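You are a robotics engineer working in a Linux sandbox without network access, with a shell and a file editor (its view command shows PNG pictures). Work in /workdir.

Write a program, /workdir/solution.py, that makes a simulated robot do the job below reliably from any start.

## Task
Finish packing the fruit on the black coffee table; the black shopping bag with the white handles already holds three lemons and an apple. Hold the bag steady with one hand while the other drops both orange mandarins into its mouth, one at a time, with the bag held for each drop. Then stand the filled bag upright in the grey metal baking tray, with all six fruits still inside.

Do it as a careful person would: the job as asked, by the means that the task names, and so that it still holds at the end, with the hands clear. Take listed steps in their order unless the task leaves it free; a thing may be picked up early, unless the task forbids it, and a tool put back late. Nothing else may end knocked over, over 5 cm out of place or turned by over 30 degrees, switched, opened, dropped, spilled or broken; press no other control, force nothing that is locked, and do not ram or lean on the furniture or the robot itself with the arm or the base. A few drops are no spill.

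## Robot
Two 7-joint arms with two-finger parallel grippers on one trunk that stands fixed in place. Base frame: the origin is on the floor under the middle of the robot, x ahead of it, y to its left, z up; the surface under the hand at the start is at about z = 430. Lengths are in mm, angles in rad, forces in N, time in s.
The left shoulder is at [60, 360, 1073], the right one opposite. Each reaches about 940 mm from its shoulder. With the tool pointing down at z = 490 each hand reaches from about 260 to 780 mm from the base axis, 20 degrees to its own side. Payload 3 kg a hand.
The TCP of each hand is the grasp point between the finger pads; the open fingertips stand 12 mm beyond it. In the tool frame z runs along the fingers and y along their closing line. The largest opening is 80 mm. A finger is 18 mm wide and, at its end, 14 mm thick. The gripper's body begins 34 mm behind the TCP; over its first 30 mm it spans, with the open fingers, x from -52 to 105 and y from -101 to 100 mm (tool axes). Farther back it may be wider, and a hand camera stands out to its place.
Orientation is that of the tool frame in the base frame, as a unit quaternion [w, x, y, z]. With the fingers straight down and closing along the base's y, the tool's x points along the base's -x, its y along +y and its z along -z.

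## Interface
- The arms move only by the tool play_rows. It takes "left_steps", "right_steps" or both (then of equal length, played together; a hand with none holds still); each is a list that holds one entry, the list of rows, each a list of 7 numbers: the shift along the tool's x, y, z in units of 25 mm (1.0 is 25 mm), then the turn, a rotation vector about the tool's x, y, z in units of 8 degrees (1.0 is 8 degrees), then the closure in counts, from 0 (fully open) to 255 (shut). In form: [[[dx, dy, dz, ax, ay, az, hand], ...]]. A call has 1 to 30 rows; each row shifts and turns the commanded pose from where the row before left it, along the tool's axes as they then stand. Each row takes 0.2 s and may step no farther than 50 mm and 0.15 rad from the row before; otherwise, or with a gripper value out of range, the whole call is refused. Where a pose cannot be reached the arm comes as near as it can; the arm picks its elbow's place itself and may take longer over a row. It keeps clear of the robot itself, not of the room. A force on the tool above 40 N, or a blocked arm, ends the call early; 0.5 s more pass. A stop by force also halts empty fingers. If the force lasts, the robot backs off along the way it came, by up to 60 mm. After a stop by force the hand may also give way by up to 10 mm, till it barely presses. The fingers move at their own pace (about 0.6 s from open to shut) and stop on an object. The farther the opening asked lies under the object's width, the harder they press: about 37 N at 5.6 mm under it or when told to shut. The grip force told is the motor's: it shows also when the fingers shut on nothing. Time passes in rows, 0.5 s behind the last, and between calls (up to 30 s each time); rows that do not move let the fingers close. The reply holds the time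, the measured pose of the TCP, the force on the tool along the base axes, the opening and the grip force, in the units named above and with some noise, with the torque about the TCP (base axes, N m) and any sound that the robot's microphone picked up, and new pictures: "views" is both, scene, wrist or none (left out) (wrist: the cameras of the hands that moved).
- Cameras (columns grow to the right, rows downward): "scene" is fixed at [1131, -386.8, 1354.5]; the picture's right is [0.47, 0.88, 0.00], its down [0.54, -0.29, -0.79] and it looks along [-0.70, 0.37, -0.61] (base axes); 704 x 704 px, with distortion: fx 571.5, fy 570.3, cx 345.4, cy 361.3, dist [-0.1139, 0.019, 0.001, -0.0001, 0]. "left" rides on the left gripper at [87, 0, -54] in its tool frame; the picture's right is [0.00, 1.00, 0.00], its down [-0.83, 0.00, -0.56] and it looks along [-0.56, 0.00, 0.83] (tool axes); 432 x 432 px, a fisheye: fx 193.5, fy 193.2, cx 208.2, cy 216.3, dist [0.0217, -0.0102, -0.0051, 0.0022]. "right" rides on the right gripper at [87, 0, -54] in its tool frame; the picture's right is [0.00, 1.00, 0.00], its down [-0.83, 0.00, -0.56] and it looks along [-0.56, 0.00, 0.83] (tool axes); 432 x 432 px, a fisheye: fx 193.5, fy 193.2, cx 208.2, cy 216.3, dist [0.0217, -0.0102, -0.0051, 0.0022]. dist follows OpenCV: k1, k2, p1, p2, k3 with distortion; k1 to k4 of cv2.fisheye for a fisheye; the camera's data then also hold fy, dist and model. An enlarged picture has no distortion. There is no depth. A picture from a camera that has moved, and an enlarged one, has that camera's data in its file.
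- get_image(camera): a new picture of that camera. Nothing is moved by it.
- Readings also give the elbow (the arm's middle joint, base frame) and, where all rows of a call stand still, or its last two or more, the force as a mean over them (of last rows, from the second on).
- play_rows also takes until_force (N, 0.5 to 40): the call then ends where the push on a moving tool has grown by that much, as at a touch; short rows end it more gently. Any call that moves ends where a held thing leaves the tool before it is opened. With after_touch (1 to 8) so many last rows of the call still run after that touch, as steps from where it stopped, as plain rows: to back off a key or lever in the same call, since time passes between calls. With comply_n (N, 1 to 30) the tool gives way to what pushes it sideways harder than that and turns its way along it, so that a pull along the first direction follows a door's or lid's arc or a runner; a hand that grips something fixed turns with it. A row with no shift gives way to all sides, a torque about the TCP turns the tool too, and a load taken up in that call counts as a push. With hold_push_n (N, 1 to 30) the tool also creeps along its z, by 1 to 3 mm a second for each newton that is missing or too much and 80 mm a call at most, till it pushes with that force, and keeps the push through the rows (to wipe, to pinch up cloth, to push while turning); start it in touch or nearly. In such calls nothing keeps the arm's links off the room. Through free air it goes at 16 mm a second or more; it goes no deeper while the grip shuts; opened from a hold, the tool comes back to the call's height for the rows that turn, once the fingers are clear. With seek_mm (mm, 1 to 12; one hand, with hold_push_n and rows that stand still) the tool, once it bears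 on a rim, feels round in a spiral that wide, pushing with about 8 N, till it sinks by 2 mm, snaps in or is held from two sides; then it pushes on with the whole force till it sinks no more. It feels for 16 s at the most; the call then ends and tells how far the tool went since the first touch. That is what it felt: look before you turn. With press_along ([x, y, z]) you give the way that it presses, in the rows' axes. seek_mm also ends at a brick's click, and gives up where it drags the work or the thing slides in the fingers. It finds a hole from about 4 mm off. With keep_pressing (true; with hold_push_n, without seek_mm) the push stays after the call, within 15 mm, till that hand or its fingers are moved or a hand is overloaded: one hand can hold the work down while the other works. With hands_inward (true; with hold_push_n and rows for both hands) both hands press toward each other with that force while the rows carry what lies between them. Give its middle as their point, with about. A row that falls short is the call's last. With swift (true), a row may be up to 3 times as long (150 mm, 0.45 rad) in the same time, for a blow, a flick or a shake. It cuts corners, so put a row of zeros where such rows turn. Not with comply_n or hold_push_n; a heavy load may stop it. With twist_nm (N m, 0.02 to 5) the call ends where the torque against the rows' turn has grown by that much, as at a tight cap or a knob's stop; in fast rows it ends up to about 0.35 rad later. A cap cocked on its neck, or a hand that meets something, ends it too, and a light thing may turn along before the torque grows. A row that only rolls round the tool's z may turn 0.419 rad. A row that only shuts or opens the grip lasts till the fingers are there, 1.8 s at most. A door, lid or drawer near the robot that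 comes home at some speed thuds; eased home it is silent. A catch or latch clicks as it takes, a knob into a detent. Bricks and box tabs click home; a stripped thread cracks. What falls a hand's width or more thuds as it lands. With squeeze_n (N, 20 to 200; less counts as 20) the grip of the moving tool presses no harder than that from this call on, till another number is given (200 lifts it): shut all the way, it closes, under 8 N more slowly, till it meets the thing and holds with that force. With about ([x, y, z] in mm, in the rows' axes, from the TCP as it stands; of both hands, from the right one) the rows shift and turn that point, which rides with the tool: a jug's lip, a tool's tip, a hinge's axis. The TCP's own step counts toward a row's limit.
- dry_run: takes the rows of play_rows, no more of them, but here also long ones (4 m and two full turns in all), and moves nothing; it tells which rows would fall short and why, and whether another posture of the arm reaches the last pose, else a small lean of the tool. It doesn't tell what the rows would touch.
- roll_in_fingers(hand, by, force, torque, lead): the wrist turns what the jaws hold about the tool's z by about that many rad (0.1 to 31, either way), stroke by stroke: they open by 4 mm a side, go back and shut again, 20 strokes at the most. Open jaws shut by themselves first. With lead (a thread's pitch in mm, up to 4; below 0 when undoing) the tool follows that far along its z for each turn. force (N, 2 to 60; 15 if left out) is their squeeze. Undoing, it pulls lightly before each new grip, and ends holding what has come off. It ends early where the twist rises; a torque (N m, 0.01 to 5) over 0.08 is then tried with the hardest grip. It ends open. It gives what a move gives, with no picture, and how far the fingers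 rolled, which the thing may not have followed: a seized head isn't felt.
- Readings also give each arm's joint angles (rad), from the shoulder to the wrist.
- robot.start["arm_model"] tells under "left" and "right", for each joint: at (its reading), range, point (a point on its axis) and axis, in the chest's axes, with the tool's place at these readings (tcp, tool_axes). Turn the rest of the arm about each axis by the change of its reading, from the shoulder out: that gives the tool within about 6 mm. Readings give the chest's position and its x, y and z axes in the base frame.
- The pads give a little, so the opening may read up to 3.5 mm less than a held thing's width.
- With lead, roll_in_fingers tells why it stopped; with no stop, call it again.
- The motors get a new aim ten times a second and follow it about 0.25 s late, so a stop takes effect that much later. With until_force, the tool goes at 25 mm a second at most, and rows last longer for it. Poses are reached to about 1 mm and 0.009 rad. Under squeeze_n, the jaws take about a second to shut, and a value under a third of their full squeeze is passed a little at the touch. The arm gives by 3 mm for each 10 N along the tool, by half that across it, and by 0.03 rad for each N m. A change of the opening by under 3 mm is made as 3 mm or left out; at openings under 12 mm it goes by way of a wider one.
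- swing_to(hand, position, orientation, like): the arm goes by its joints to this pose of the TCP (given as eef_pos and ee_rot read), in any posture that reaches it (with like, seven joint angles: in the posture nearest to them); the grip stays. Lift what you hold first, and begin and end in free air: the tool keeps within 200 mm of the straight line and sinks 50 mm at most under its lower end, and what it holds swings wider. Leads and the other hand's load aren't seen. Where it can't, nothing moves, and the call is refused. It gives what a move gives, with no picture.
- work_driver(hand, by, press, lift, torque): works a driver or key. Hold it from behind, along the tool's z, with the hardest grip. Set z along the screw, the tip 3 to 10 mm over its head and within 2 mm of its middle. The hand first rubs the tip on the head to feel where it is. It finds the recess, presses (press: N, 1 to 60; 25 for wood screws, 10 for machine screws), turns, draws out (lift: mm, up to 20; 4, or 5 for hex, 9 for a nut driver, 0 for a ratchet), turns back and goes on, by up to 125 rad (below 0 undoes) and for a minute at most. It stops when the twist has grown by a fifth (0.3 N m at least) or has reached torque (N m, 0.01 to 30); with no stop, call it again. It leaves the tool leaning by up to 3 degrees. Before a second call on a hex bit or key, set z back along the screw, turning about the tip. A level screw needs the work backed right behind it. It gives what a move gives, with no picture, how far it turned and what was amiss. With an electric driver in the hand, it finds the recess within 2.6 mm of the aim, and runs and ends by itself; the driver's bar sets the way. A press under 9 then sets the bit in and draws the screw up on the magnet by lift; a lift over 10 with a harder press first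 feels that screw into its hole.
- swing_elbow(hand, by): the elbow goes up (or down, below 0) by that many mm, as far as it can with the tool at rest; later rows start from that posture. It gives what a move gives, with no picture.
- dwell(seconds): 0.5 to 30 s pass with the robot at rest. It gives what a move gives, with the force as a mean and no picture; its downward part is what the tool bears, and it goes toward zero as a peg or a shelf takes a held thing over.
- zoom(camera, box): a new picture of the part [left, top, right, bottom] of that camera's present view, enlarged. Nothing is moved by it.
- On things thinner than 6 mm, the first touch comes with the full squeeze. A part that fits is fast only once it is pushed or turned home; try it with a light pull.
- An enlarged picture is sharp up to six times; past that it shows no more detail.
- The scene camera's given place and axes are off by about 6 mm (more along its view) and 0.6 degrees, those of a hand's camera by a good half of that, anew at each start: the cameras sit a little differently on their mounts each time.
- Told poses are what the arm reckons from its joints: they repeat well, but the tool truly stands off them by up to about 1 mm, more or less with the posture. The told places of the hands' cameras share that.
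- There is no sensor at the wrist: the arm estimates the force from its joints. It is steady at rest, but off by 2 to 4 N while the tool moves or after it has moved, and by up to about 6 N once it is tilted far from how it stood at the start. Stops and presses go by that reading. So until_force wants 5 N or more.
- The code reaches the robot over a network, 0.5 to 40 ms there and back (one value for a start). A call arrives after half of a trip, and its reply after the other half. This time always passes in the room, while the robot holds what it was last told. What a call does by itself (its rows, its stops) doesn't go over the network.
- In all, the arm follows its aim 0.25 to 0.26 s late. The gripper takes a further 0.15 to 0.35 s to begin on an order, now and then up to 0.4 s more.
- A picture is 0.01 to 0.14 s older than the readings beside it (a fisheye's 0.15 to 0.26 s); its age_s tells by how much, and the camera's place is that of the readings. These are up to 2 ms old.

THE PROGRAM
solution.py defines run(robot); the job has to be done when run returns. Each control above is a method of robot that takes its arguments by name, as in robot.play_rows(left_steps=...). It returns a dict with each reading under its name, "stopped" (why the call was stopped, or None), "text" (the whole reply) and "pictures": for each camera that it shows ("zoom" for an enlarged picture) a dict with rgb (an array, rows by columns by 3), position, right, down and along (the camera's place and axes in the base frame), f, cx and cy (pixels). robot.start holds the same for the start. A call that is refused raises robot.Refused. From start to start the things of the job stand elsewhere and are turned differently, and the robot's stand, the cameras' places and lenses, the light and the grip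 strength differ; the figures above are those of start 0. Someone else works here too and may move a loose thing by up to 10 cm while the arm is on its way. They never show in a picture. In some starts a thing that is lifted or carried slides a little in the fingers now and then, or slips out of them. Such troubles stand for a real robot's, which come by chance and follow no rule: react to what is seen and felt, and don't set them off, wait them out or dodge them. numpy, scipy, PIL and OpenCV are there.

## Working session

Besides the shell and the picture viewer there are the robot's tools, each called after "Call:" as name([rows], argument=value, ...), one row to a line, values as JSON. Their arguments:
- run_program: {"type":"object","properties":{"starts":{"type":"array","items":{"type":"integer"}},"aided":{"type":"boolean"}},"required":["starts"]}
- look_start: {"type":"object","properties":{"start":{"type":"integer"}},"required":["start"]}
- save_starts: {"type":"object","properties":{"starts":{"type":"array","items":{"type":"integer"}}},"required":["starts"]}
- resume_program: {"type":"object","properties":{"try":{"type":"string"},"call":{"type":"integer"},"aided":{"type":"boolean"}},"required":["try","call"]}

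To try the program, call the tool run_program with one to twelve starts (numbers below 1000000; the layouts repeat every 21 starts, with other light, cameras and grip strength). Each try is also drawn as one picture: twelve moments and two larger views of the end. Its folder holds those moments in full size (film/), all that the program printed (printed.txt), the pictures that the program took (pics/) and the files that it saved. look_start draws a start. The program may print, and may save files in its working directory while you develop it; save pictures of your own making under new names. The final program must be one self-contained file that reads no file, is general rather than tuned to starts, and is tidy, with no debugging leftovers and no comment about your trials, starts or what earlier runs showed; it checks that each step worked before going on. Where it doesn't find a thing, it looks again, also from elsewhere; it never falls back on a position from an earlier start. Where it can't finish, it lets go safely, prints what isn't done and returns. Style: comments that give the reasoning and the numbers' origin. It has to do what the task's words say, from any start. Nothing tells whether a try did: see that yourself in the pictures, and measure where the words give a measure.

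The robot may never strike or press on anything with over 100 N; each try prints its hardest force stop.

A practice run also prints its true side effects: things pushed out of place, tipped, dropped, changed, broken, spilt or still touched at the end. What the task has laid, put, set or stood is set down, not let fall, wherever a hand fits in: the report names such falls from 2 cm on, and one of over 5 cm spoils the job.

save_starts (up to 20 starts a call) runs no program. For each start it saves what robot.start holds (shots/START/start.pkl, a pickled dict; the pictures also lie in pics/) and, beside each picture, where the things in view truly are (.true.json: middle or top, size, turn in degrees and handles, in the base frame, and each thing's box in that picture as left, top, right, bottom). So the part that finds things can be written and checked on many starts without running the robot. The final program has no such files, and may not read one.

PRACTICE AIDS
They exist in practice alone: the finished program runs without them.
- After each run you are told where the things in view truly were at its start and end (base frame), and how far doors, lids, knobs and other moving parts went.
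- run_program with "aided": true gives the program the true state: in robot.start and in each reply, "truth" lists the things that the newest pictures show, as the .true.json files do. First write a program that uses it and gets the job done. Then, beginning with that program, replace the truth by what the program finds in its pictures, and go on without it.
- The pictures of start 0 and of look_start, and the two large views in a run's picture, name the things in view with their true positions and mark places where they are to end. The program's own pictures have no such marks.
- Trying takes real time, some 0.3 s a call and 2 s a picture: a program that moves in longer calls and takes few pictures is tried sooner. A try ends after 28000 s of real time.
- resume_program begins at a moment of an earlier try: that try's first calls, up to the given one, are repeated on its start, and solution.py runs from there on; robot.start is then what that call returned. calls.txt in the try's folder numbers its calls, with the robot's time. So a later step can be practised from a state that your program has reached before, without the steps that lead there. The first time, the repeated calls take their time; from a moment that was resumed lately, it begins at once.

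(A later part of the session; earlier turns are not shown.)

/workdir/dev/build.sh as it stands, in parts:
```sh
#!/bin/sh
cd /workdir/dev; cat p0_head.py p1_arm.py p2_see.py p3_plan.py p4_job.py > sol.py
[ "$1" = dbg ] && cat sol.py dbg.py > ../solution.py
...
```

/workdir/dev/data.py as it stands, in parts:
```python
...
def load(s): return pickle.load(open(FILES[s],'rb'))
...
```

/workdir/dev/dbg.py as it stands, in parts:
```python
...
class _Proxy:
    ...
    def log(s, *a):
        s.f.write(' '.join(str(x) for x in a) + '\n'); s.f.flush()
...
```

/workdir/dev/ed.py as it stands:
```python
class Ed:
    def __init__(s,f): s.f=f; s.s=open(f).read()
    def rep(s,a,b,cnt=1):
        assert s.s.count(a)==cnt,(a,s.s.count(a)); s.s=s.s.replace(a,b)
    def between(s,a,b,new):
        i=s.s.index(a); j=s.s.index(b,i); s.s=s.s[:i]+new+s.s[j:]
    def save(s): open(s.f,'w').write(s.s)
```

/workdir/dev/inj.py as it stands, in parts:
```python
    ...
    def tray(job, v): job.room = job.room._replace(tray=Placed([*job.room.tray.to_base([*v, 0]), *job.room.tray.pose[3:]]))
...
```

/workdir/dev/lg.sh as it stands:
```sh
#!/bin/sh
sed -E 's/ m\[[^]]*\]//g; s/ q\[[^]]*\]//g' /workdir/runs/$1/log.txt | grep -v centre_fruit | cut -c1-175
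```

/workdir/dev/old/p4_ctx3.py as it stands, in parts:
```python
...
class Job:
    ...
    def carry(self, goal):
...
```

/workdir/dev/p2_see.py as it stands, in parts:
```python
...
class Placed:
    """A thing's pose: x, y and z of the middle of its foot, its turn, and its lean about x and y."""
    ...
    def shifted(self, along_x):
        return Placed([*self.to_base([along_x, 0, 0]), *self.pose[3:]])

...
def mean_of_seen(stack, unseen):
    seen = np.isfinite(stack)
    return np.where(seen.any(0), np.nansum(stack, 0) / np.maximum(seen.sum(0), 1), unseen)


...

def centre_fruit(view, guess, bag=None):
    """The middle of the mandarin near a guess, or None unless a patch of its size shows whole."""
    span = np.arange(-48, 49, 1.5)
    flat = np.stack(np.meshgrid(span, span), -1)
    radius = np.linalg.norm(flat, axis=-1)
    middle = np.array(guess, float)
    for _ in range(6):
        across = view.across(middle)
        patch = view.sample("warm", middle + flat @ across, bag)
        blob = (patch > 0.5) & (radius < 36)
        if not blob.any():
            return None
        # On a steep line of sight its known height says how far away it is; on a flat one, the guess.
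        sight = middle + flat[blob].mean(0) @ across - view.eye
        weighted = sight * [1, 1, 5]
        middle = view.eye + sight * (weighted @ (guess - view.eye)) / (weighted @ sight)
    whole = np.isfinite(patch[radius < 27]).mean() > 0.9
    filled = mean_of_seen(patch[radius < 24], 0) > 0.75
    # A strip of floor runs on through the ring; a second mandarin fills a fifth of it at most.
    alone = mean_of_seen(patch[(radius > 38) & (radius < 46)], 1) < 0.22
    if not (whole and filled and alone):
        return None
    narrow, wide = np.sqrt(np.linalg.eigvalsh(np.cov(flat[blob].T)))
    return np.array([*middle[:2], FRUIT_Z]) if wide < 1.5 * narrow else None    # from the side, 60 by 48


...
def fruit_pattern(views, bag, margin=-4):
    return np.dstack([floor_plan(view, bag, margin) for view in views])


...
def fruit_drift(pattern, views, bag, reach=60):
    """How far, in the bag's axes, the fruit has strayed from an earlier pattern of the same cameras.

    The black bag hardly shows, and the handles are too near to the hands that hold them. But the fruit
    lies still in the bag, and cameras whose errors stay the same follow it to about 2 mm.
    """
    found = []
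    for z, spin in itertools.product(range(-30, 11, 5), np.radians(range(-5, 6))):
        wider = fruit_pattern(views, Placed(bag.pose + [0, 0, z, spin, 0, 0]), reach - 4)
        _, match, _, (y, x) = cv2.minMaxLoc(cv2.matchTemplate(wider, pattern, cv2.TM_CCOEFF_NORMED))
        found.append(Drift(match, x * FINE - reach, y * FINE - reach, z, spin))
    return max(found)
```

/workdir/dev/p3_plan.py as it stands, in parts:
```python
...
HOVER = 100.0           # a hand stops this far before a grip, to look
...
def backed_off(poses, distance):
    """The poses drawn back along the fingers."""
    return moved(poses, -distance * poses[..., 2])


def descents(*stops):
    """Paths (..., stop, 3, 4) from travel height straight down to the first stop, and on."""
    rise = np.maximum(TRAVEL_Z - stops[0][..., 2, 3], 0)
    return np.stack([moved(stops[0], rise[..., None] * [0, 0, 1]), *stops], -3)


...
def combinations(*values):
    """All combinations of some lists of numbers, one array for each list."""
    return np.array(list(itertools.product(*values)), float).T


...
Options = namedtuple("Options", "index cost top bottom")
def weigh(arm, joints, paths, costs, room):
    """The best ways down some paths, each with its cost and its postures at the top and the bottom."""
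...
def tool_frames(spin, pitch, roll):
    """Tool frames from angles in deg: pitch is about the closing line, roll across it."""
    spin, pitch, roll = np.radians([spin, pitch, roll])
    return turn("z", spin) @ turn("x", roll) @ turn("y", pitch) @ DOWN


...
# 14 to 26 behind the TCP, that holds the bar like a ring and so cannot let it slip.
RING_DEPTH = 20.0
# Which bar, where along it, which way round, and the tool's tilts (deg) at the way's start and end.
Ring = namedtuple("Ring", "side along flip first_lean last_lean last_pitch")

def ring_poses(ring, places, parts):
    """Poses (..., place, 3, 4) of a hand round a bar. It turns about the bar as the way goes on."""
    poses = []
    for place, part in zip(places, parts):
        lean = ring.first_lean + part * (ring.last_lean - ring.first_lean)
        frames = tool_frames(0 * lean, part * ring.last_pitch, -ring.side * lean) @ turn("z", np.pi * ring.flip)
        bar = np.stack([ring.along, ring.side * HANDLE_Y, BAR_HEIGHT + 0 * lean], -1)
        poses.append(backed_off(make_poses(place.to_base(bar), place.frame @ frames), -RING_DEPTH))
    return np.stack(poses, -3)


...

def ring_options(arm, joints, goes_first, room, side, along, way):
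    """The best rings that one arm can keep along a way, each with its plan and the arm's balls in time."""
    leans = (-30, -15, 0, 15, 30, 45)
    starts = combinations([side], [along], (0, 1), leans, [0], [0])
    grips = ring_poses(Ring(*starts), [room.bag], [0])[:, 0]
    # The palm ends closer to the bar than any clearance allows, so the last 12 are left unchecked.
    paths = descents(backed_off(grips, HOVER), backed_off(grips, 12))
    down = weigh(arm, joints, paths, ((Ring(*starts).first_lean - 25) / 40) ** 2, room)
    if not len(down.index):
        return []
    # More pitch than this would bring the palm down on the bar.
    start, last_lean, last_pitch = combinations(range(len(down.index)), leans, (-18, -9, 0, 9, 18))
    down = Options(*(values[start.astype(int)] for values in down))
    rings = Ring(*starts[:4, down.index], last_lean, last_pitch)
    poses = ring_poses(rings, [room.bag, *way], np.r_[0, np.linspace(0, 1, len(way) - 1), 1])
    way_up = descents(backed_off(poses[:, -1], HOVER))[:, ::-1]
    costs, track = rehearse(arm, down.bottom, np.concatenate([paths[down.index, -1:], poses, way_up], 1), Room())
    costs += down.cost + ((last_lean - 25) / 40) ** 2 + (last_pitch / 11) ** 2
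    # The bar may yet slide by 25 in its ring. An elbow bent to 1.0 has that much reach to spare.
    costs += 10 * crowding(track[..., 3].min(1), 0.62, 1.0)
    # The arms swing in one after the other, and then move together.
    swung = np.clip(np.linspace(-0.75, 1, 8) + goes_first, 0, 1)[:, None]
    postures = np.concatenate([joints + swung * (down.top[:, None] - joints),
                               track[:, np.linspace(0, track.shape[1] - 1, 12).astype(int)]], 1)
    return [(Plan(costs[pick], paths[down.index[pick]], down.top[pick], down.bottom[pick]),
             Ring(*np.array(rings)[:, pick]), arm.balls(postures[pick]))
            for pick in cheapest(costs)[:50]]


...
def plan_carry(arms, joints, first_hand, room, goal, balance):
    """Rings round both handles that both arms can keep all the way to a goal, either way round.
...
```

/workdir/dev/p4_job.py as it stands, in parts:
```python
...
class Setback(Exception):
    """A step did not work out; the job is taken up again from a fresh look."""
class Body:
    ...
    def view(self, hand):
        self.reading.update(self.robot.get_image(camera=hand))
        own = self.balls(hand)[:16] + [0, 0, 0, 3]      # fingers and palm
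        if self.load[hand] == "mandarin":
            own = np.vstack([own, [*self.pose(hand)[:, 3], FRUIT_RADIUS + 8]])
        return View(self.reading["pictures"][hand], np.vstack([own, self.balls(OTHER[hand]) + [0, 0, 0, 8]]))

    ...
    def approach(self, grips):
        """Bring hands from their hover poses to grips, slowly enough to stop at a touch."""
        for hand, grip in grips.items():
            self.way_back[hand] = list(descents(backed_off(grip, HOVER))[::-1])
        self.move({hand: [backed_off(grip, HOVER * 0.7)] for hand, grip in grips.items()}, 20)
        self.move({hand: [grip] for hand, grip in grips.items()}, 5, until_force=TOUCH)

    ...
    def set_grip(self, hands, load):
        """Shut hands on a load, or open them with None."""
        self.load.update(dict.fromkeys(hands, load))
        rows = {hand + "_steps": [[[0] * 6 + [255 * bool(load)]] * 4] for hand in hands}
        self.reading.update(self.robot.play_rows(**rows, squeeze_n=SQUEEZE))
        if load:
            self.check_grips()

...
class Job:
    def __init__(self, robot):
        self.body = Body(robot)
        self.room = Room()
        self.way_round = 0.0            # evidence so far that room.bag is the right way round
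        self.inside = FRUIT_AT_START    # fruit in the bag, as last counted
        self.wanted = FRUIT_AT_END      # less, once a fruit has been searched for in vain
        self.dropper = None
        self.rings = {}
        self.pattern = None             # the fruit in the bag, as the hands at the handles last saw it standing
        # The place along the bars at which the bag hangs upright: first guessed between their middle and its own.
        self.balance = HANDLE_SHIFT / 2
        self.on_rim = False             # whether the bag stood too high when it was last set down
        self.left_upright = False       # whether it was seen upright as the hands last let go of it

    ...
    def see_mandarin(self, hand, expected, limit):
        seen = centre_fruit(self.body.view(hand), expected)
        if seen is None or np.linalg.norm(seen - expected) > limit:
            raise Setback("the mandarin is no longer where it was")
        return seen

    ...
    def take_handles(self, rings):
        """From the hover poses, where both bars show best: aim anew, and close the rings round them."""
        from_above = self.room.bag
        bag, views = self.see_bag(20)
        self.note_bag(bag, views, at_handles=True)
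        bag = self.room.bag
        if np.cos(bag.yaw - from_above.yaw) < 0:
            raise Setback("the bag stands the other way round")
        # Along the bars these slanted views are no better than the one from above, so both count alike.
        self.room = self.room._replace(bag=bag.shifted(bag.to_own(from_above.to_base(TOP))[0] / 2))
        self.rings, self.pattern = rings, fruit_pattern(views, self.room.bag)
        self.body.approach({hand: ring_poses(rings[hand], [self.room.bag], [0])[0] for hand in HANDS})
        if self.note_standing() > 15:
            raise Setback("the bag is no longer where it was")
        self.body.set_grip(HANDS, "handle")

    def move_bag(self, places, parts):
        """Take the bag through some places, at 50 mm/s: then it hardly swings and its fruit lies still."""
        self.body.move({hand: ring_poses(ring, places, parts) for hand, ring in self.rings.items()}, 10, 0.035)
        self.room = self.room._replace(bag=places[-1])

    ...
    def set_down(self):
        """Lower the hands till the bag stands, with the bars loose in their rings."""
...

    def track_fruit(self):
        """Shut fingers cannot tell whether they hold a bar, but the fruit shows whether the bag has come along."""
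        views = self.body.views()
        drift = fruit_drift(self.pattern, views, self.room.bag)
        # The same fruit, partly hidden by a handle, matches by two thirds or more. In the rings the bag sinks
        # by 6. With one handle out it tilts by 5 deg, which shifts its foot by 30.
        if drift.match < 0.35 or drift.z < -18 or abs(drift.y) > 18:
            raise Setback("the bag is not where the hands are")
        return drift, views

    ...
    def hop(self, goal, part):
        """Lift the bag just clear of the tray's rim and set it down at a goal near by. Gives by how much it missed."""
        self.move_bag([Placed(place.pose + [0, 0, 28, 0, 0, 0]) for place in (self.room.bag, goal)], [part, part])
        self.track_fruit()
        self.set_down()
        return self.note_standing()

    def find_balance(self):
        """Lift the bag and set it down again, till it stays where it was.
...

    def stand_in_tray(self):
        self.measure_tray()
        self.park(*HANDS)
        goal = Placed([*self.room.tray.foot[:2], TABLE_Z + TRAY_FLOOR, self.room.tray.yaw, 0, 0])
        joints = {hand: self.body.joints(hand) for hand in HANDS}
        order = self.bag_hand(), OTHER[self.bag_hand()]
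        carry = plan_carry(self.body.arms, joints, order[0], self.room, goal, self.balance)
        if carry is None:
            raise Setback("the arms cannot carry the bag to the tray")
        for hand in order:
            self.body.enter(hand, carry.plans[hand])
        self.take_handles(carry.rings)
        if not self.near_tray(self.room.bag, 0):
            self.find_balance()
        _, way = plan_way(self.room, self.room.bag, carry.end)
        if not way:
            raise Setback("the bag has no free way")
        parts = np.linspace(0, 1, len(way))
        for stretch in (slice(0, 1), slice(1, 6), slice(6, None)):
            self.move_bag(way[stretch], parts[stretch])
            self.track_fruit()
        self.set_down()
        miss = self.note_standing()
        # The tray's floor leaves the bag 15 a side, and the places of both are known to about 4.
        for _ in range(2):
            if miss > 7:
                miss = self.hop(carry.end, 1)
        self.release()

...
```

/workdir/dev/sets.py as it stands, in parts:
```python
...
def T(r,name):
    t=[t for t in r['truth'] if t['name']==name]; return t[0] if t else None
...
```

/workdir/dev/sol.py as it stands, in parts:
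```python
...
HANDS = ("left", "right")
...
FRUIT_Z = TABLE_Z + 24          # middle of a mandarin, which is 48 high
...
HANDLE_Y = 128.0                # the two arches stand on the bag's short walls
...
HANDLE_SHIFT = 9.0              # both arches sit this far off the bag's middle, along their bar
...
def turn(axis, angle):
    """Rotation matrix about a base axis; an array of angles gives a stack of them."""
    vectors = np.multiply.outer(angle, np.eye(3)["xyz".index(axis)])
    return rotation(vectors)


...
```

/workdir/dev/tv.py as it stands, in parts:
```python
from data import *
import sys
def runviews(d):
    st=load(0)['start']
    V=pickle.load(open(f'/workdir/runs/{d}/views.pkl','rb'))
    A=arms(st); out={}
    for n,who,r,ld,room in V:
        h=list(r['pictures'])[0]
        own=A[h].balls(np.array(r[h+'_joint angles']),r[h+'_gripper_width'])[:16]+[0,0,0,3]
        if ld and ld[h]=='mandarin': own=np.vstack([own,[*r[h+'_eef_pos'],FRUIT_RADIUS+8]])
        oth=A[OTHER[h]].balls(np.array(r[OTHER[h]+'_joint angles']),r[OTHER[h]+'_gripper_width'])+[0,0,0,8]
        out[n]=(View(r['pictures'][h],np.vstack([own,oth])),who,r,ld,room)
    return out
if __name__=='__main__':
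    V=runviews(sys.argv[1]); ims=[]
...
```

```bash
cd /workdir/dev; ./lg.sh 022_start71 | grep "drift\|SETB\|plan_carry" | sed -n '30,70p' | cut -c1-130 | grep -v plan_carry | tr -s ' ' | tr '\n' ';'; echo; mkdir -p old/c22; cp p*.py old/c22/; cat > e52.py <<'E'
from ed import Ed
e=Ed('p2_see.py')
e.rep('''def centre_fruit(view, guess, bag=None):
''','''def centre_fruit(view, guess, bag=None, near=False):
''')
e.rep('''    # A strip of floor runs on through the ring; a second mandarin fills a fifth of it at most.
    alone = mean_of_seen(patch[(radius > 38) & (radius < 46)], 1) < 0.22
    if not (whole and filled and alone):
        return None
    narrow, wide = np.sqrt(np.linalg.eigvalsh(np.cov(flat[blob].T)))
    return np.array([*middle[:2], FRUIT_Z]) if wide < 1.5 * narrow else None    # from the side, 60 by 48
''','''    if not (whole and filled):
        return None
    # From afar it has to be told from a strip of floor, which runs on through a ring round it; a second
    # mandarin fills a fifth of that ring at most. From near by, its reflection in the table fills more.
    alone = mean_of_seen(patch[(radius > 38) & (radius < 46)], 1) < 0.22
    narrow, wide = np.sqrt(np.linalg.eigvalsh(np.cov(flat[blob].T)))
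    plump = wide < 1.5 * narrow     # from the side it is 60 by 48
    return np.array([*middle[:2], FRUIT_Z]) if near or (alone and plump) else None
''')
e.rep('''    for z, spin in itertools.product(range(-30, 11, 5), np.radians(range(-5, 6))):''','''    for z, spin in itertools.product(range(-30, 16, 5), np.radians(range(-5, 6))):''')
e.save()

e=Ed('p3_plan.py')
e.rep('''RING_DEPTH = 20.0
''','''RING_DEPTH = 20.0
ON_BAR = HANDLE_SHIFT + np.array([-32.0, 32.0])     # where a ring lies wholly on the straight part of a bar
''')
e.rep('"side along flip first_lean last_lean last_pitch"','"side along flip first_lean first_pitch last_lean last_pitch"')
e.rep('''        frames = tool_frames(0 * lean, part * ring.last_pitch, -ring.side * lean) @ turn("z", np.pi * ring.flip)
''','''        pitch = ring.first_pitch + part * (ring.last_pitch - ring.first_pitch)
        frames = tool_frames(0 * lean, pitch, -ring.side * lean) @ turn("z", np.pi * ring.flip)
''')
e.between('''    leans = (-30, -15, 0, 15, 30, 45)''','''    poses = ring_poses(rings, [room.bag, *way]''','''    leans, pitches = (-30, -15, 0, 15, 30, 45), (-18, -9, 0, 9, 18)     # more pitch brings the palm down on the bar
    starts = Ring(*combinations([side], [np.clip(along, *ON_BAR)], (0, 1), leans, pitches[::2], [0], [0]))
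    grips = ring_poses(starts, [room.bag], [0])[:, 0]
    # The palm ends closer to the bar than any clearance allows, so the last 12 are left unchecked.
    paths = descents(backed_off(grips, HOVER), backed_off(grips, 12))
    down = weigh(arm, joints, paths, awkwardness(starts.first_lean, starts.first_pitch), room)
    if not len(down.index):
        return []
    start, last_lean, last_pitch = combinations(range(min(len(down.index), 36)), leans, pitches)
    down = Options(*(values[start.astype(int)] for values in down))
    rings = Ring(*np.array(starts)[:-2, down.index], last_lean, last_pitch)
''')
e.rep('''    costs += down.cost + ((last_lean - 25) / 40) ** 2 + (last_pitch / 11) ** 2
''','''    costs += down.cost + awkwardness(last_lean, last_pitch)
''')
e.rep('''def ring_options(''','''def awkwardness(lean, pitch):
    """Cost of a hand's tilts at a bar: best it leans outwards, clear of the other hand, and has no pitch."""
    return ((lean - 25) / 40) ** 2 + (pitch / 11) ** 2


def ring_options(''')
e.save()

e=Ed('p4_job.py')
e.rep('''        seen = centre_fruit(self.body.view(hand), expected)
''','''        seen = centre_fruit(self.body.view(hand), expected, near=True)
''')
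e.rep('''        self.pattern = None             # the fruit in the bag, as the hands at the handles last saw it standing
''','''        self.pattern = None             # the fruit in the bag, as the hands at the handles last saw it
        self.stray = np.zeros(2)        # how far it has shifted along the bars, and turned, against room.bag
''')
e.between('''        self.rings, self.pattern = rings, fruit_pattern(views, self.room.bag)''','''    def move_bag(self''','''        self.pattern, self.stray = fruit_pattern(views, self.room.bag), np.zeros(2)
        self.close_rings(rings)

    def close_rings(self, rings):
        self.rings = rings
        self.body.approach({hand: ring_poses(rings[hand], [self.room.bag], [0])[0] for hand in HANDS})
        # On the way down the handles come to hide half of the fruit, so a poorer match has to do.
        self.track_fruit(0.2)
        if self.note_standing() > 15:
            raise Setback("the bag is no longer where it was")
        self.body.set_grip(HANDS, "handle")

''')
e.between('''    def track_fruit(self):''','''    def stand_in_tray(self):''','''    def strayed_bag(self):
        slide, spin = self.stray
        return Placed(self.room.bag.shifted(slide).pose + [0, 0, 0, spin, 0, 0])

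    def track_fruit(self, least_match=0.35):
        """Shut fingers cannot tell whether they hold a bar, but the fruit shows whether the bag has come along."""
        views = self.body.views()
        drift = fruit_drift(self.pattern, views, self.strayed_bag())
        # From one look to the next the same fruit matches by two thirds or more. In the rings the bag sinks
        # by 6. With one handle out it tilts by 5 deg, which shifts its foot by 30.
        if drift.match < least_match or drift.z < -18 or abs(drift.y) > 15:
            raise Setback("the bag is not where the hands are")
        self.stray = self.stray + [drift.x, drift.spin]
        self.pattern = fruit_pattern(views, self.strayed_bag())

    def note_standing(self):
        """Take over how the standing bag has slid along its bars and turned under the hands. Gives the slide."""
        slide, spin = self.stray
        self.room, self.stray = self.room._replace(bag=self.strayed_bag()), np.zeros(2)
        self.rings = {hand: ring._replace(along=ring.along - slide + ring.side * HANDLE_Y * spin)
                      for hand, ring in self.rings.items()}
        return abs(slide)

    def hop(self, goal, part):
        """Lift the bag just clear of the tray's rim and set it down at a goal near by.

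        Gives how far its foot hung out to one side, and by how much it missed the goal.
        """
        self.move_bag([Placed(place.pose + [0, 0, 28, 0, 0, 0]) for place in (self.room.bag, goal)], [part, part])
        self.track_fruit()
        askew = self.stray[0]
        self.set_down()
        self.track_fruit()
        return askew, self.note_standing()

    def find_balance(self):
        """Try how the bag hangs, and shift the rings over its weight. Askew, it might land on the tray's rim."""
        for _ in range(3):
            before = self.rings
            askew, _ = self.hop(self.room.bag, 0)
            # That much is made good as it lands and rights itself: the bars then slide through the rings.
            if abs(askew) < 17:
                break
            # Just lifted, it swings out twice as far as its weight lies off the rings.
            self.body.set_grip(HANDS, None)
            self.close_rings({hand: ring._replace(along=np.clip(ring.along - askew / 2, *ON_BAR))
                              for hand, ring in before.items()})
        self.balance = np.mean([ring.along for ring in self.rings.values()])

''')
e.rep('''        for stretch in (slice(0, 1), slice(1, 6), slice(6, None)):
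''','''        for stretch in (slice(0, 1), slice(1, 4), slice(4, 8), slice(8, None)):
''')
e.rep('''        self.set_down()
        miss = self.note_standing()
''','''        self.set_down()
        self.track_fruit()
        miss = self.note_standing()
''')
e.rep('''                miss = self.hop(carry.end, 1)
''','''                _, miss = self.hop(carry.end, 1)
''')
e.save()
E
python3 e52.py; ./build.sh; cat >> tplan6.py <<'E'
    c2=plan_carry(A,Q,'right' if c.end.foot[1]<0 else 'left',R,Placed([*room.tray.foot[:2],434,room.tray.yaw,0,0]),4.5)
    print('      regrip',c2 and ('%.1f'%c2.cost,[np.array(c2.rings[h]).astype(int).tolist() for h in HANDS]),'%.1fs'%(time.time()-t),flush=True)
E
(python3 tplan6.py 0 1 2 3 4 5 6 7 8 9 10 11 > a.txt &  python3 tplan6.py 12 13 14 15 16 17 18 19 20 > b.txt; wait); cat a.txt b.txt | paste - - | tr -d ' ' | cut -c1-200
```

```text
 fruit_drift [0.32, -4.0, -2.0, 0.0, 1.0];SETBACK the bag is not where the hands are; fruit_drift [0.69, 0.0, -2.0, 0.0, -1.0]; fruit_drift [0.81, 2.0, 0.0, -5.0, -1.0]; fruit_drift [0.9, -4.0, -8.0, -10.0, 2.0]; fruit_drift [0.91, 2.0, 2.0, -5.0, 0.0]; fruit_drift [0.86, 8.0, 4.0, 0.0, 0.0]; fruit_drift [0.53, 10.0, -6.0, 5.0, 1.0]; fruit_drift [0.36, 8.0, -12.0, 10.0, 5.0]; fruit_drift [0.7, 8.0, -12.0, 10.0, 5.0]; fruit_drift [0.7, 8.0, -10.0, 10.0, 5.0]; fruit_drift [0.67, 12.0, -12.0, 10.0, 4.0]; fruit_drift [0.69, 4.0, 0.0, 10.0, 2.0]; fruit_drift [0.56, -2.0, 2.0, 0.0, 0.0]; fruit_drift [0.76, -2.0, 22.0, -30.0, -2.0];SETBACK the bag is not where the hands are; fruit_drift [0.61, -2.0, 2.0, 0.0, 0.0]; fruit_drift [0.79, -10.0, 20.0, -30.0, -2.0];SETBACK the bag is not where the hands are; fruit_drift [0.52, -4.0, 6.0, -10.0, 1.0]; fruit_drift [0.77, -4.0, 28.0, -30.0, -2.0];SETBACK the bag is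 not where the hands are;
1.312.260carry5.1swing-9[[1,4,0,45,0,30,0],[-1,4,0,15,0,30,0]]['l0.2','r0.4']8.3s	regrip('3.6',[[1,4,0,30,0,30,0],[-1,4,0,15,0,30,0]])10.3s
1.361.861carry3.8swing7[[1,4,0,15,0,30,0],[-1,4,0,30,0,30,0]]['l0.2','r0.3']2.7s	regrip('3.6',[[1,4,0,30,0,30,0],[-1,4,0,15,0,30,0]])3.9s
1.401.962carry3.8swing-7[[1,4,0,30,0,30,0],[-1,4,0,15,0,30,0]]['l0.2','r0.3']1.9s	regrip('3.6',[[1,4,0,30,0,30,0],[-1,4,0,15,0,30,0]])3.2s
1.822.173carry3.8swing0[[1,4,0,15,0,30,0],[-1,4,0,30,0,30,0]]['l0.2','r0.4']3.5s	regrip('3.7',[[1,4,0,30,0,30,0],[-1,4,0,15,0,30,0]])5.5s
1.551.674carry4.7swing89[[1,4,1,0,0,0,0],[-1,4,0,30,0,30,0]]['l0.9','r0.3']5.2s	regrip('6.3',[[1,28,1,15,0,15,0],[-1,-19,0,30,0,30,0]])15.3s
1.801.475carry4.5swing67[[1,4,0,0,0,30,0],[-1,4,0,30,0,15,0]]['l0.6','r0.3']5.7s	regrip('3.7',[[1,4,1,30,0,30,0],[-1,4,0,30,0,15,0]])8.8s
2.031.256carry5.0swing84[[1,4,1,0,0,30,0],[-1,4,0,30,0,15,0]]['l0.6','r0.3']15.7s	regrip('4.0',[[1,4,1,30,0,30,0],[-1,4,0,15,0,15,0]])19.2s
1.661.867carry3.8swing8[[1,4,0,30,0,30,0],[-1,4,0,15,0,30,0]]['l0.2','r0.3']3.5s	regrip('3.6',[[1,4,0,30,0,30,0],[-1,4,0,15,0,30,0]])5.8s
1.121.648carry3.6swing6[[-1,4,1,30,0,30,0],[1,4,1,15,0,30,0]]['l0.9','r0.2']3.8s	regrip('3.6',[[-1,4,1,15,0,30,0],[1,4,1,30,0,30,0]])6.1s
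1.962.079carry3.8swing0[[1,4,0,15,0,30,0],[-1,4,0,30,0,30,0]]['l0.2','r0.4']3.6s	regrip('3.7',[[1,4,0,30,0,30,0],[-1,4,0,15,0,30,0]])6.0s
1.551.8010carry3.8swing-6[[1,4,0,30,0,30,0],[-1,4,0,15,0,30,0]]['l0.2','r0.4']3.7s	regrip('3.7',[[1,4,0,30,0,30,0],[-1,4,0,15,0,30,0]])5.9s
1.782.1311carry3.8swing0[[1,4,0,15,0,30,0],[-1,4,0,30,0,30,0]]['l0.2','r0.4']3.6s	regrip('3.6',[[1,4,0,30,0,30,0],[-1,4,0,15,0,30,0]])5.9s
1.311.8112carry5.8swing96[[1,4,1,-15,0,30,0],[-1,4,0,30,0,0,0]]['lX','ro0.3','l0.3','r0.2','r0.0']14.5s	regrip('6.3',[[1,4,1,30,0,30,0],[-1,4,0,15,0,15,0]])24.3s
1.761.5413carry11.1swing99[[1,28,1,-30,0,15,0],[-1,-19,0,30,0,30,0]]['l0.2','r0.4']13.5s	regrip('7.0',[[1,28,1,15,0,15,0],[-1,-19,0,30,0,30,0]])27.2s
1.561.9414carry3.8swing-15[[1,4,0,30,0,30,0],[-1,4,0,15,0,30,0]]['l0.2','r0.4']3.4s	regrip('3.6',[[1,4,0,30,0,30,0],[-1,4,0,15,0,30,0]])5.6s
1.711.0615carry5.5swing92[[1,4,1,0,0,30,9],[-1,4,0,30,0,15,0]]['l0.5','r0.4']15.9s	regrip('5.1',[[1,4,1,45,0,45,0],[-1,4,0,15,0,15,0]])26.0s
1.702.2516carry3.8swing0[[1,4,0,15,0,30,0],[-1,4,0,15,0,30,0]]['l0.2','r0.3']3.7s	regrip('3.7',[[1,4,0,30,0,30,0],[-1,4,0,15,0,30,0]])5.9s
1.031.6517carry8.3swing105[[1,28,1,-15,0,15,9],[-1,-19,0,30,0,15,0]]['l2.4','r0.4']14.2s	regrip('11.4',[[1,28,1,15,18,15,9],[-1,-19,1,15,0,15,0]])23.4s
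1.141.7518carry9.1swing102[[1,4,1,-30,0,15,0],[-1,4,0,30,0,15,0]]['lX','ro0.9','l0.3','r0.2','r0.0']13.3s	regrip('17.8',[[-1,28,1,-15,18,-15,18],[1,-19,1,-15,0,-15,0]])24.6s
1.022.2519carry9.1swing-36[[1,-19,0,45,0,30,-18],[-1,28,0,15,0,30,0]]['l0.3','r0.3']8.3s	regrip('11.0',[[1,-19,0,15,-18,30,-18],[-1,28,0,15,0,30,0]])10.9s
2.052.0820carry3.9swing0[[1,4,0,30,0,30,0],[-1,4,0,15,0,30,0]]['l0.3','r0.5']3.3s	regrip('3.8',[[1,4,0,30,0,30,0],[-1,4,0,15,0,30,0]])5.5s
```

```bash
cd /workdir/dev; ./lg.sh 022_start71 | grep -v "look_from\|go_aside\|find_m\|count\|find_tray\|view<looks" | tail -95 | head -64 | grep -v "get_i.*right" | cut -c1-150; grep "plan_carry" ../runs/022_start71/log.txt | sed -E 's/([0-9]\.[0-9])[0-9]+/\1/g' | cut -c1-150
```

```text
     note_bag ([577.6, 253.2, 434.0, 176.3, 0.0], 142.6, [590.2, 249.9, 438.4, 6.7, 0.0])
     plan_carry (3.6, [588.6, 244.5, 434.0, 186.2, 0.0], [[-1.0, -9.499999999999998, 1.0, 15.0, 30.0, 0.0], [1.0, -9.499999999999998, 1.0, 30.0, 30.0,
397 t634 swing enter<stand_in_tray<advance  | l [597, 402, 930] w79.8 F[-1, 2, -1] dq0.03 dp0.5 
398 t635 play_ enter<stand_in_tray<advance  | l [596, 400, 882] w79.8 F[3, 0, 1] 
399 t637 swing enter<stand_in_tray<advance  | r [576, 86, 930] w79.8 F[1, 0, -2] dq0.01 dp0.6 
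400 t638 play_ enter<stand_in_tray<advance  | r [576, 85, 875] w79.8 F[1, 0, -2] 
401 t638 get_i view<views<see_bag<take_handles<stand_in_tra  left 
     find_bag ([595.4, 245.4, 438.2, 176.2, 3.7], 0.92, 24)
     note_bag ([595.4, 245.4, 438.2, 176.2, 3.7], 150.9, [588.6, 244.5, 429.9, 6.2, 0.0])
403 t640 play_ approach<take_handles<stand_in_tray<advance  | l [591, 391, 856] w79.8 F[0, 2, 0] | r [571, 98, 854] w79.8 F[1, 0, -2] 
404 t643 play_ approach<take_handles<stand_in_tray<advance  | l [594, 372, 789] w79.8 F[1, 1, 1] | r [578, 132, 793] w79.8 F[2, -1, -1] 
405 t643 get_i view<views<track_fruit<note_standing<take_ha  left 
     fruit_drift [0.56, -2.0, 2.0, 0.0, 0.0]
407 t649 play_ set_grip<take_handles<stand_in_tray<advance  | l [594, 373, 789] w0.0 F[1, 2, 1] | r [578, 132, 793] w0.0 F[2, -1, -1] 
408 t650 play_ move_bag<stand_in_tray<advance  | l [615, 366, 813] w0.0 F[1, 3, -5] | r [600, 126, 816] w0.0 F[0, -2, -5] 
409 t650 get_i view<views<track_fruit<stand_in_tray<advance  left 
     fruit_drift [0.76, -2.0, 22.0, -30.0, -2.0]
SETBACK the bag is not where the hands are
411 t654 play_ set_down<recover<advance  | l [616, 366, 789] w0.0 F[0, 2, -1] | r [600, 128, 789] w0.0 F[2, 0, -2] 
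412 t656 play_ set_grip<release<recover<advance  | l [616, 366, 788] w80.0 F[0, 2, -1] | r [600, 128, 789] w79.5 F[2, 0, -2] 
413 t657 play_ release<recover<advance  | l [617, 392, 885] w80.0 F[-1, 2, 0] | r [595, 78, 876] w79.5 F[2, 1, -4] 
414 t657 get_i view<views<see_bag<release<recover<advance  left 
     find_bag ([599.4, 241.7, 438.7, 179.8, 3.8], 1.0, 24)
     note_bag ([599.4, 241.7, 438.7, 179.8, 3.8], 156.4, [588.6, 244.5, 429.9, 6.2, 0.0])
416 t659 play_ retreat<release<recover<advance  | l [618, 391, 930] w80.0 F[-1, 1, -1] | r [596, 77, 930] w79.5 F[1, 0, -3] 
     find_bag ([599.0, 252.0, 445.8, 179.7, 4.2], 1.0, 24)
     note_bag ([578.7, 241.6, 434.0, 179.5, 0.0], 162.3, [588.6, 244.5, 429.9, 6.2, 0.0])
     find_bag ([599.3, 244.3, 447.5, 179.8, 3.4], 1.0, 24)
     note_bag ([580.6, 242.1, 434.0, 179.8, 0.0], 169.0, [588.6, 244.5, 429.9, 6.2, 0.0])
     plan_carry (3.7, [590.5, 243.5, 434.0, 186.0, 0.0], [[-1.0, -9.499999999999998, 1.0, 15.0, 30.0, 0.0], [1.0, -9.499999999999998, 1.0, 30.0, 30.0,
462 t718 swing enter<stand_in_tray<advance  | l [590, 391, 930] w80.0 F[1, 0, 1] dq0.03 dp0.7 
463 t719 play_ enter<stand_in_tray<advance  | l [590, 390, 882] w80.0 F[-1, 2, 2] 
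464 t722 swing enter<stand_in_tray<advance  | r [590, 74, 930] w79.5 F[1, 0, -2] dq0.01 dp0.5 
465 t723 play_ enter<stand_in_tray<advance  | r [589, 75, 875] w79.5 F[1, 0, -1] 
466 t723 get_i view<views<see_bag<take_handles<stand_in_tra  left 
     find_bag ([600.1, 241.0, 438.6, 179.8, 4.0], 1.0, 24)
     note_bag ([600.1, 241.0, 438.6, 179.8, 4.0], 177.7, [590.5, 243.5, 429.6, 6.0, 0.0])
468 t724 play_ approach<take_handles<stand_in_tray<advance  | l [584, 382, 859] w80.0 F[-2, 1, 0] | r [583, 86, 853] w79.5 F[1, -1, -1] 
469 t728 play_ approach<take_handles<stand_in_tray<advance  | l [588, 363, 791] w80.0 F[3, 2, -1] | r [588, 124, 793] w79.5 F[0, 0, -2] 
470 t728 get_i view<views<track_fruit<note_standing<take_ha  left 
     fruit_drift [0.61, -2.0, 2.0, 0.0, 0.0]
472 t734 play_ set_grip<take_handles<stand_in_tray<advance  | l [588, 363, 791] w0.0 F[2, 2, -1] | r [588, 123, 792] w0.0 F[-1, 0, -2] 
473 t735 play_ move_bag<stand_in_tray<advance  | l [613, 364, 814] w0.0 F[0, 4, -4] | r [612, 123, 816] w0.0 F[0, -2, -5] 
474 t735 get_i view<views<track_fruit<stand_in_tray<advance  left 
     fruit_drift [0.79, -10.0, 20.0, -30.0, -2.0]
SETBACK the bag is not where the hands are
476 t739 play_ set_down<recover<advance  | l [613, 363, 787] w0.0 F[-1, 1, 1] | r [612, 123, 789] w0.0 F[0, 0, 0] 
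477 t741 play_ set_grip<release<recover<advance  | l [613, 363, 787] w80.0 F[-1, 2, 0] | r [612, 123, 789] w79.5 F[0, 0, 0] 
478 t742 play_ release<recover<advance  | l [613, 390, 884] w80.0 F[0, 0, 1] | r [612, 74, 876] w79.5 F[1, 0, -1] 
479 t742 get_i view<views<see_bag<release<recover<advance  left 
     find_bag ([604.0, 235.5, 440.4, 182.9, 3.8], 1.0, 24)
     note_bag ([604.0, 235.5, 440.4, 182.9, 3.8], 183.7, [590.5, 243.5, 429.6, 6.0, 0.0])
481 t744 play_ retreat<release<recover<advance  | l [613, 388, 929] w80.0 F[0, 0, -1] | r [612, 73, 929] w79.5 F[1, 0, -1] 
     find_bag ([602.6, 242.7, 446.5, 182.9, 3.9], 1.0, 24)
     note_bag ([583.0, 235.6, 434.0, 182.6, 0.0], 189.7, [590.5, 243.5, 429.6, 6.0, 0.0])
     find_bag ([607.1, 236.6, 447.3, 182.9, 4.0], 1.0, 24)
     plan_carry (3.6, [590.0, 249.4, 434.0, 186.6, 0.0], [[-1.0, 4.5, 1.0, 30.0, 30.0, 0.0], [1.0, 4.5, 1.0, 15.0, 30.0, 0.0]])
     plan_carry (3.6, [591.9, 250.2, 434.0, 186.6, 0.0], [[-1.0, 4.5, 1.0, 30.0, 30.0, 0.0], [1.0, 4.5, 1.0, 15.0, 30.0, 0.0]])
     plan_carry (3.7, [591.0, 249.8, 434.0, 186.4, 0.0], [[-1.0, 4.5, 1.0, 30.0, 30.0, 0.0], [1.0, 4.5, 1.0, 15.0, 30.0, 0.0]])
     plan_carry (4.1, [589.5, 250.7, 434.0, 186.7, 0.0], [[-1.0, -13.4, 1.0, 45.0, 30.0, 0.0], [1.0, -13.4, 1.0, 15.0, 30.0, 0.0]])
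     plan_carry (4.1, [591.6, 249.6, 434.0, 186.7, 0.0], [[-1.0, -13.4, 1.0, 45.0, 30.0, 0.0], [1.0, -13.4, 1.0, 15.0, 30.0, 0.0]])
     plan_carry (4.2, [590.2, 249.9, 434.0, 186.7, 0.0], [[-1.0, -13.4, 1.0, 30.0, 30.0, 0.0], [1.0, -13.4, 1.0, 15.0, 30.0, 0.0]])
     plan_carry (3.6, [588.6, 244.5, 434.0, 186.2, 0.0], [[-1.0, -9.4, 1.0, 15.0, 30.0, 0.0], [1.0, -9.4, 1.0, 30.0, 30.0, 0.0]])
     plan_carry (3.7, [590.5, 243.5, 434.0, 186.0, 0.0], [[-1.0, -9.4, 1.0, 15.0, 30.0, 0.0], [1.0, -9.4, 1.0, 30.0, 30.0, 0.0]])
     plan_carry (3.7, [593.2, 245.2, 434.0, 186.0, 0.0], [[-1.0, -9.4, 1.0, 15.0, 30.0, 0.0], [1.0, -9.4, 1.0, 30.0, 30.0, 0.0]])
```

```bash
cd /workdir/dev; cat > t49.py <<'E'
import glob,re,numpy as np
fin={'021_start75':97,'021_start81':102,'021_start76':98,'021_start80':105,'021_start82':-35,'021_start67':89,'021_start69':87,'021_start78':92,'022_start103':-38,'022_start124':-38,'022_start101':104,'022_start63':-9,'022_start68':67,'022_start65':-7,'020_start1':None}
for k,y in fin.items():
    if y is None: continue
    L=open(f'/workdir/runs/{k}/log.txt').read().split('\n'); ctx='';S=[];goal=None
    for l in L:
        if re.match(r'\d+ t\d+ ',l): ctx=l.split()[3]
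        v=re.findall(r'-?\d+\.\d+',l)
        if 'plan_carry' in l and goal is None: goal=float(v[4]); 
        if 'note_bag' in l and 'see_bag<take' in ctx and not S: y0=float(v[3])
        if 'fruit_drift' in l and 'note_st' in ctx: S.append((ctx.split('<')[4][:4],int(float(v[4]))))
    print(k,'start yaw err %.1f'%y0,'final err %.1f'%(y-goal),S)
E
python3 t49.py
```

```text
021_start75 start yaw err -0.6 final err 0.6 [('take', 0), ('hop', 1), ('stan', 0)]
021_start81 start yaw err -0.8 final err -0.2 [('take', -1), ('hop', 0), ('stan', -2)]
021_start76 start yaw err -0.8 final err -0.3 [('take', 0), ('hop', -1), ('stan', -1)]
021_start80 start yaw err -0.5 final err -0.5 [('take', -1), ('hop', 0), ('stan', -2)]
021_start82 start yaw err 0.4 final err 1.4 [('take', 1), ('hop', 2), ('hop', 1), ('hop', 1)]
021_start67 start yaw err 0.2 final err 0.3 [('take', -2), ('hop', -1), ('stan', -1)]
021_start69 start yaw err 0.6 final err 2.9 [('take', -1), ('hop', 1), ('stan', 2)]
021_start78 start yaw err -0.5 final err -0.7 [('take', 0), ('hop', 1), ('stan', -1)]
022_start103 start yaw err -0.7 final err -1.6 [('take', 1), ('hop', 2), ('stan', 0)]
022_start124 start yaw err 0.1 final err -1.9 [('take', 1), ('hop', 1), ('stan', -1)]
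022_start101 start yaw err -0.2 final err -1.1 [('take', 0), ('hop', -1), ('hop', 0), ('stan', -1)]
022_start63 start yaw err -0.1 final err 0.0 [('take', -1), ('hop', 0), ('stan', -1)]
022_start68 start yaw err -0.5 final err 0.3 [('take', 0), ('hop', 1), ('stan', 0)]
022_start65 start yaw err 0.5 final err -0.4 [('take', 0), ('hop', 1), ('stan', 1)]
```

```bash
cd /workdir/dev; cat > t50.py <<'E'
from sets import *
import sys
for f in sorted(sum([glob.glob(f'/workdir/runs/{p}/views.pkl') for p in sys.argv[1:]],[])):
    name=f.split('/')[3]; V=pickle.load(open(f,'rb')); out=[]
    for n,who,r,ld,room in V:
        if ld and ld['left']=='handle' and 'left' in r['pictures']:
            t=T(r,'shopping bag')
            if not t: continue
            yaw=np.radians(t['yaw']); bars=[]
            for h in HANDS:
                w,*xyz=r[h+'_ee_rot']; F=Rotation.from_quat([*xyz,w]).as_matrix(); bars.append(np.array(r[h+'_eef_pos'])-20*F[:,2])
            off=(np.array(t['centre'])-np.mean(bars,0))@turn('z',yaw)
            out.append('%s(%d,%d t%.0f y%d)'%('h' if t['centre'][2]>632 else 'S',off[0],off[1],t['tilt'],t['yaw']))
    print(name,*out[:12])
E
python3 t50.py '016_*' '018_*' '019_*' '020_*' | cut -c1-230
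```

```text
016_start19 S(1,0 t0 y-1) h(-6,0 t3 y-1) S(-8,0 t0 y1) h(-8,0 t0 y1) S(-9,0 t0 y1) h(-9,0 t0 y1) h(-8,1 t0 y-18) h(-9,4 t1 y-37)
016_start28 S(2,1 t0 y0) h(-6,1 t3 y0) S(-3,0 t0 y-1) h(-6,1 t1 y-1) h(-7,-1 t1 y4) h(-8,1 t1 y8)
016_start29 S(-2,-2 t0 y180) h(0,-3 t1 y180) S(0,-3 t0 y178) h(3,-3 t1 y178) h(5,-2 t2 y-179) h(4,-2 t2 y-175)
016_start34
016_start38 S(0,-1 t0 y-1) h(-11,1 t4 y-1) S(-5,0 t0 y-1) h(-6,0 t0 y-1) h(-10,1 t2 y53) h(-13,2 t3 y106)
016_start39 S(-4,1 t0 y5) h(-8,2 t1 y5) S(-8,1 t0 y6) h(-8,2 t0 y6) h(-11,0 t1 y54) h(-11,0 t2 y101)
018_start25 S(-14,-4 t0 y0) h(2,-3 t5 y0) S(-8,0 t0 y0) h(-3,0 t2 y0) h(-1,-1 t2 y44) h(-2,0 t2 y89) S(-4,-4 t0 y-2) h(3,-2 t3 y-2) S(0,-2 t0 y-3) h(1,-2 t1 y-3) h(1,0 t1 y43) h(0,1 t1 y89)
018_start26 S(5,3 t0 y0) h(-7,1 t4 y0) S(-6,2 t0 y0) h(-9,2 t1 y0) h(-9,0 t1 y33) h(-12,-1 t2 y65)
018_start27 S(-6,0 t0 y0) h(-7,0 t0 y0) S(-8,0 t0 y0) h(-8,1 t0 y0) h(-12,0 t1 y42) h(-12,-1 t1 y84)
018_start31 S(-6,0 t0 y-1) h(-6,0 t0 y-1) S(-6,-1 t0 y0) h(-5,0 t0 y-1) h(-6,0 t0 y-3) h(-8,0 t1 y-6)
018_start34 S(-8,-2 t0 y-1) h(-8,0 t0 y-1) S(-8,0 t0 y-1) h(-8,2 t0 y-1) h(-7,2 t0 y39) h(-9,0 t1 y98)
018_start36 S(-4,1 t0 y0) h(-9,0 t2 y0) S(-8,0 t0 y1) h(-7,0 t0 y2) h(-10,0 t1 y47) h(-13,0 t2 y93)
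018_start37 S(-7,-3 t0 y0) h(3,-2 t3 y0) S(-1,2 t0 y2) h(1,1 t1 y1) S(5,2 t0 y3) S(3,-4 t0 y3) h(5,-2 t0 y3) S(5,-3 t0 y2) h(7,-1 t1 y2) h(7,0 t1 y1) h(5,0 t1 y-1) S(7,-5 t0 y3)
018_start42
019_start42 h(-6,2 t1 y0) S(-7,3 t0 y-1) h(-8,4 t1 y-1) h(-7,3 t0 y-5) h(-8,2 t1 y-10)
019_start43 h(-1,2 t1 y1) S(-1,3 t0 y2) h(0,0 t0 y2) h(2,0 t1 y4) h(1,-2 t1 y7)
019_start45 h(0,0 t2 y1) S(-3,0 t0 y-1) h(-1,0 t1 y-1) h(0,0 t1 y-1) h(0,0 t1 y0)
019_start51 h(0,-1 t2 y0) S(0,0 t0 y0) h(2,0 t1 y0) h(4,0 t1 y0) h(4,0 t1 y0)
019_start53 h(5,1 t3 y0) S(4,0 t0 y0) h(7,0 t1 y0) S(7,0 t0 y-1) h(10,1 t1 y-1) h(9,0 t1 y0) h(10,0 t1 y2)
019_start54 h(-11,-2 t1 y0) S(-10,-3 t0 y1) h(-10,-3 t0 y1) h(-19,-2 t3 y49) h(-19,0 t2 y97)
019_start56 h(-11,0 t2 y0) S(-11,-1 t0 y2) h(-13,0 t1 y2) S(-14,2 t0 y1) h(-14,0 t0 y1) h(-15,0 t0 y-7) h(-15,2 t1 y-15)
019_start62 h(-4,0 t1 y0) S(-3,-1 t0 y1) h(-5,0 t0 y1) h(-5,0 t1 y1) h(-5,0 t1 y1)
020_start1 h(5,0 t3 y1) S(1,-1 t0 y-2) h(0,0 t0 y-1) h(5,-1 t2 y3) h(4,-1 t1 y8) S(7,0 t0 y9)
020_start12 h(-14,-2 t0 y0) S(-14,-4 t0 y1) h(-16,-3 t1 y1) S(-16,-3 t0 y1) h(-17,-3 t0 y1) h(-1,-21 t7 y43) h(-16,0 t1 y44) h(-15,-1 t0 y71) h(-14,-3 t1 y96) S(-14,0 t0 y97) h(-15,-2 t0 y97) S(-13,-3 t0 y97)
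020_start20
020_start3 h(3,0 t3 y0) S(-1,0 t0 y0) h(3,0 t1 y0) h(3,-1 t1 y0) h(3,0 t1 y-1) h(2,2 t5 y-6) h(-3,0 t3 y0) h(0,-2 t4 y-2) h(-3,0 t3 y-4) h(-3,0 t3 y-5) S(-1,3 t0 y-1)
```

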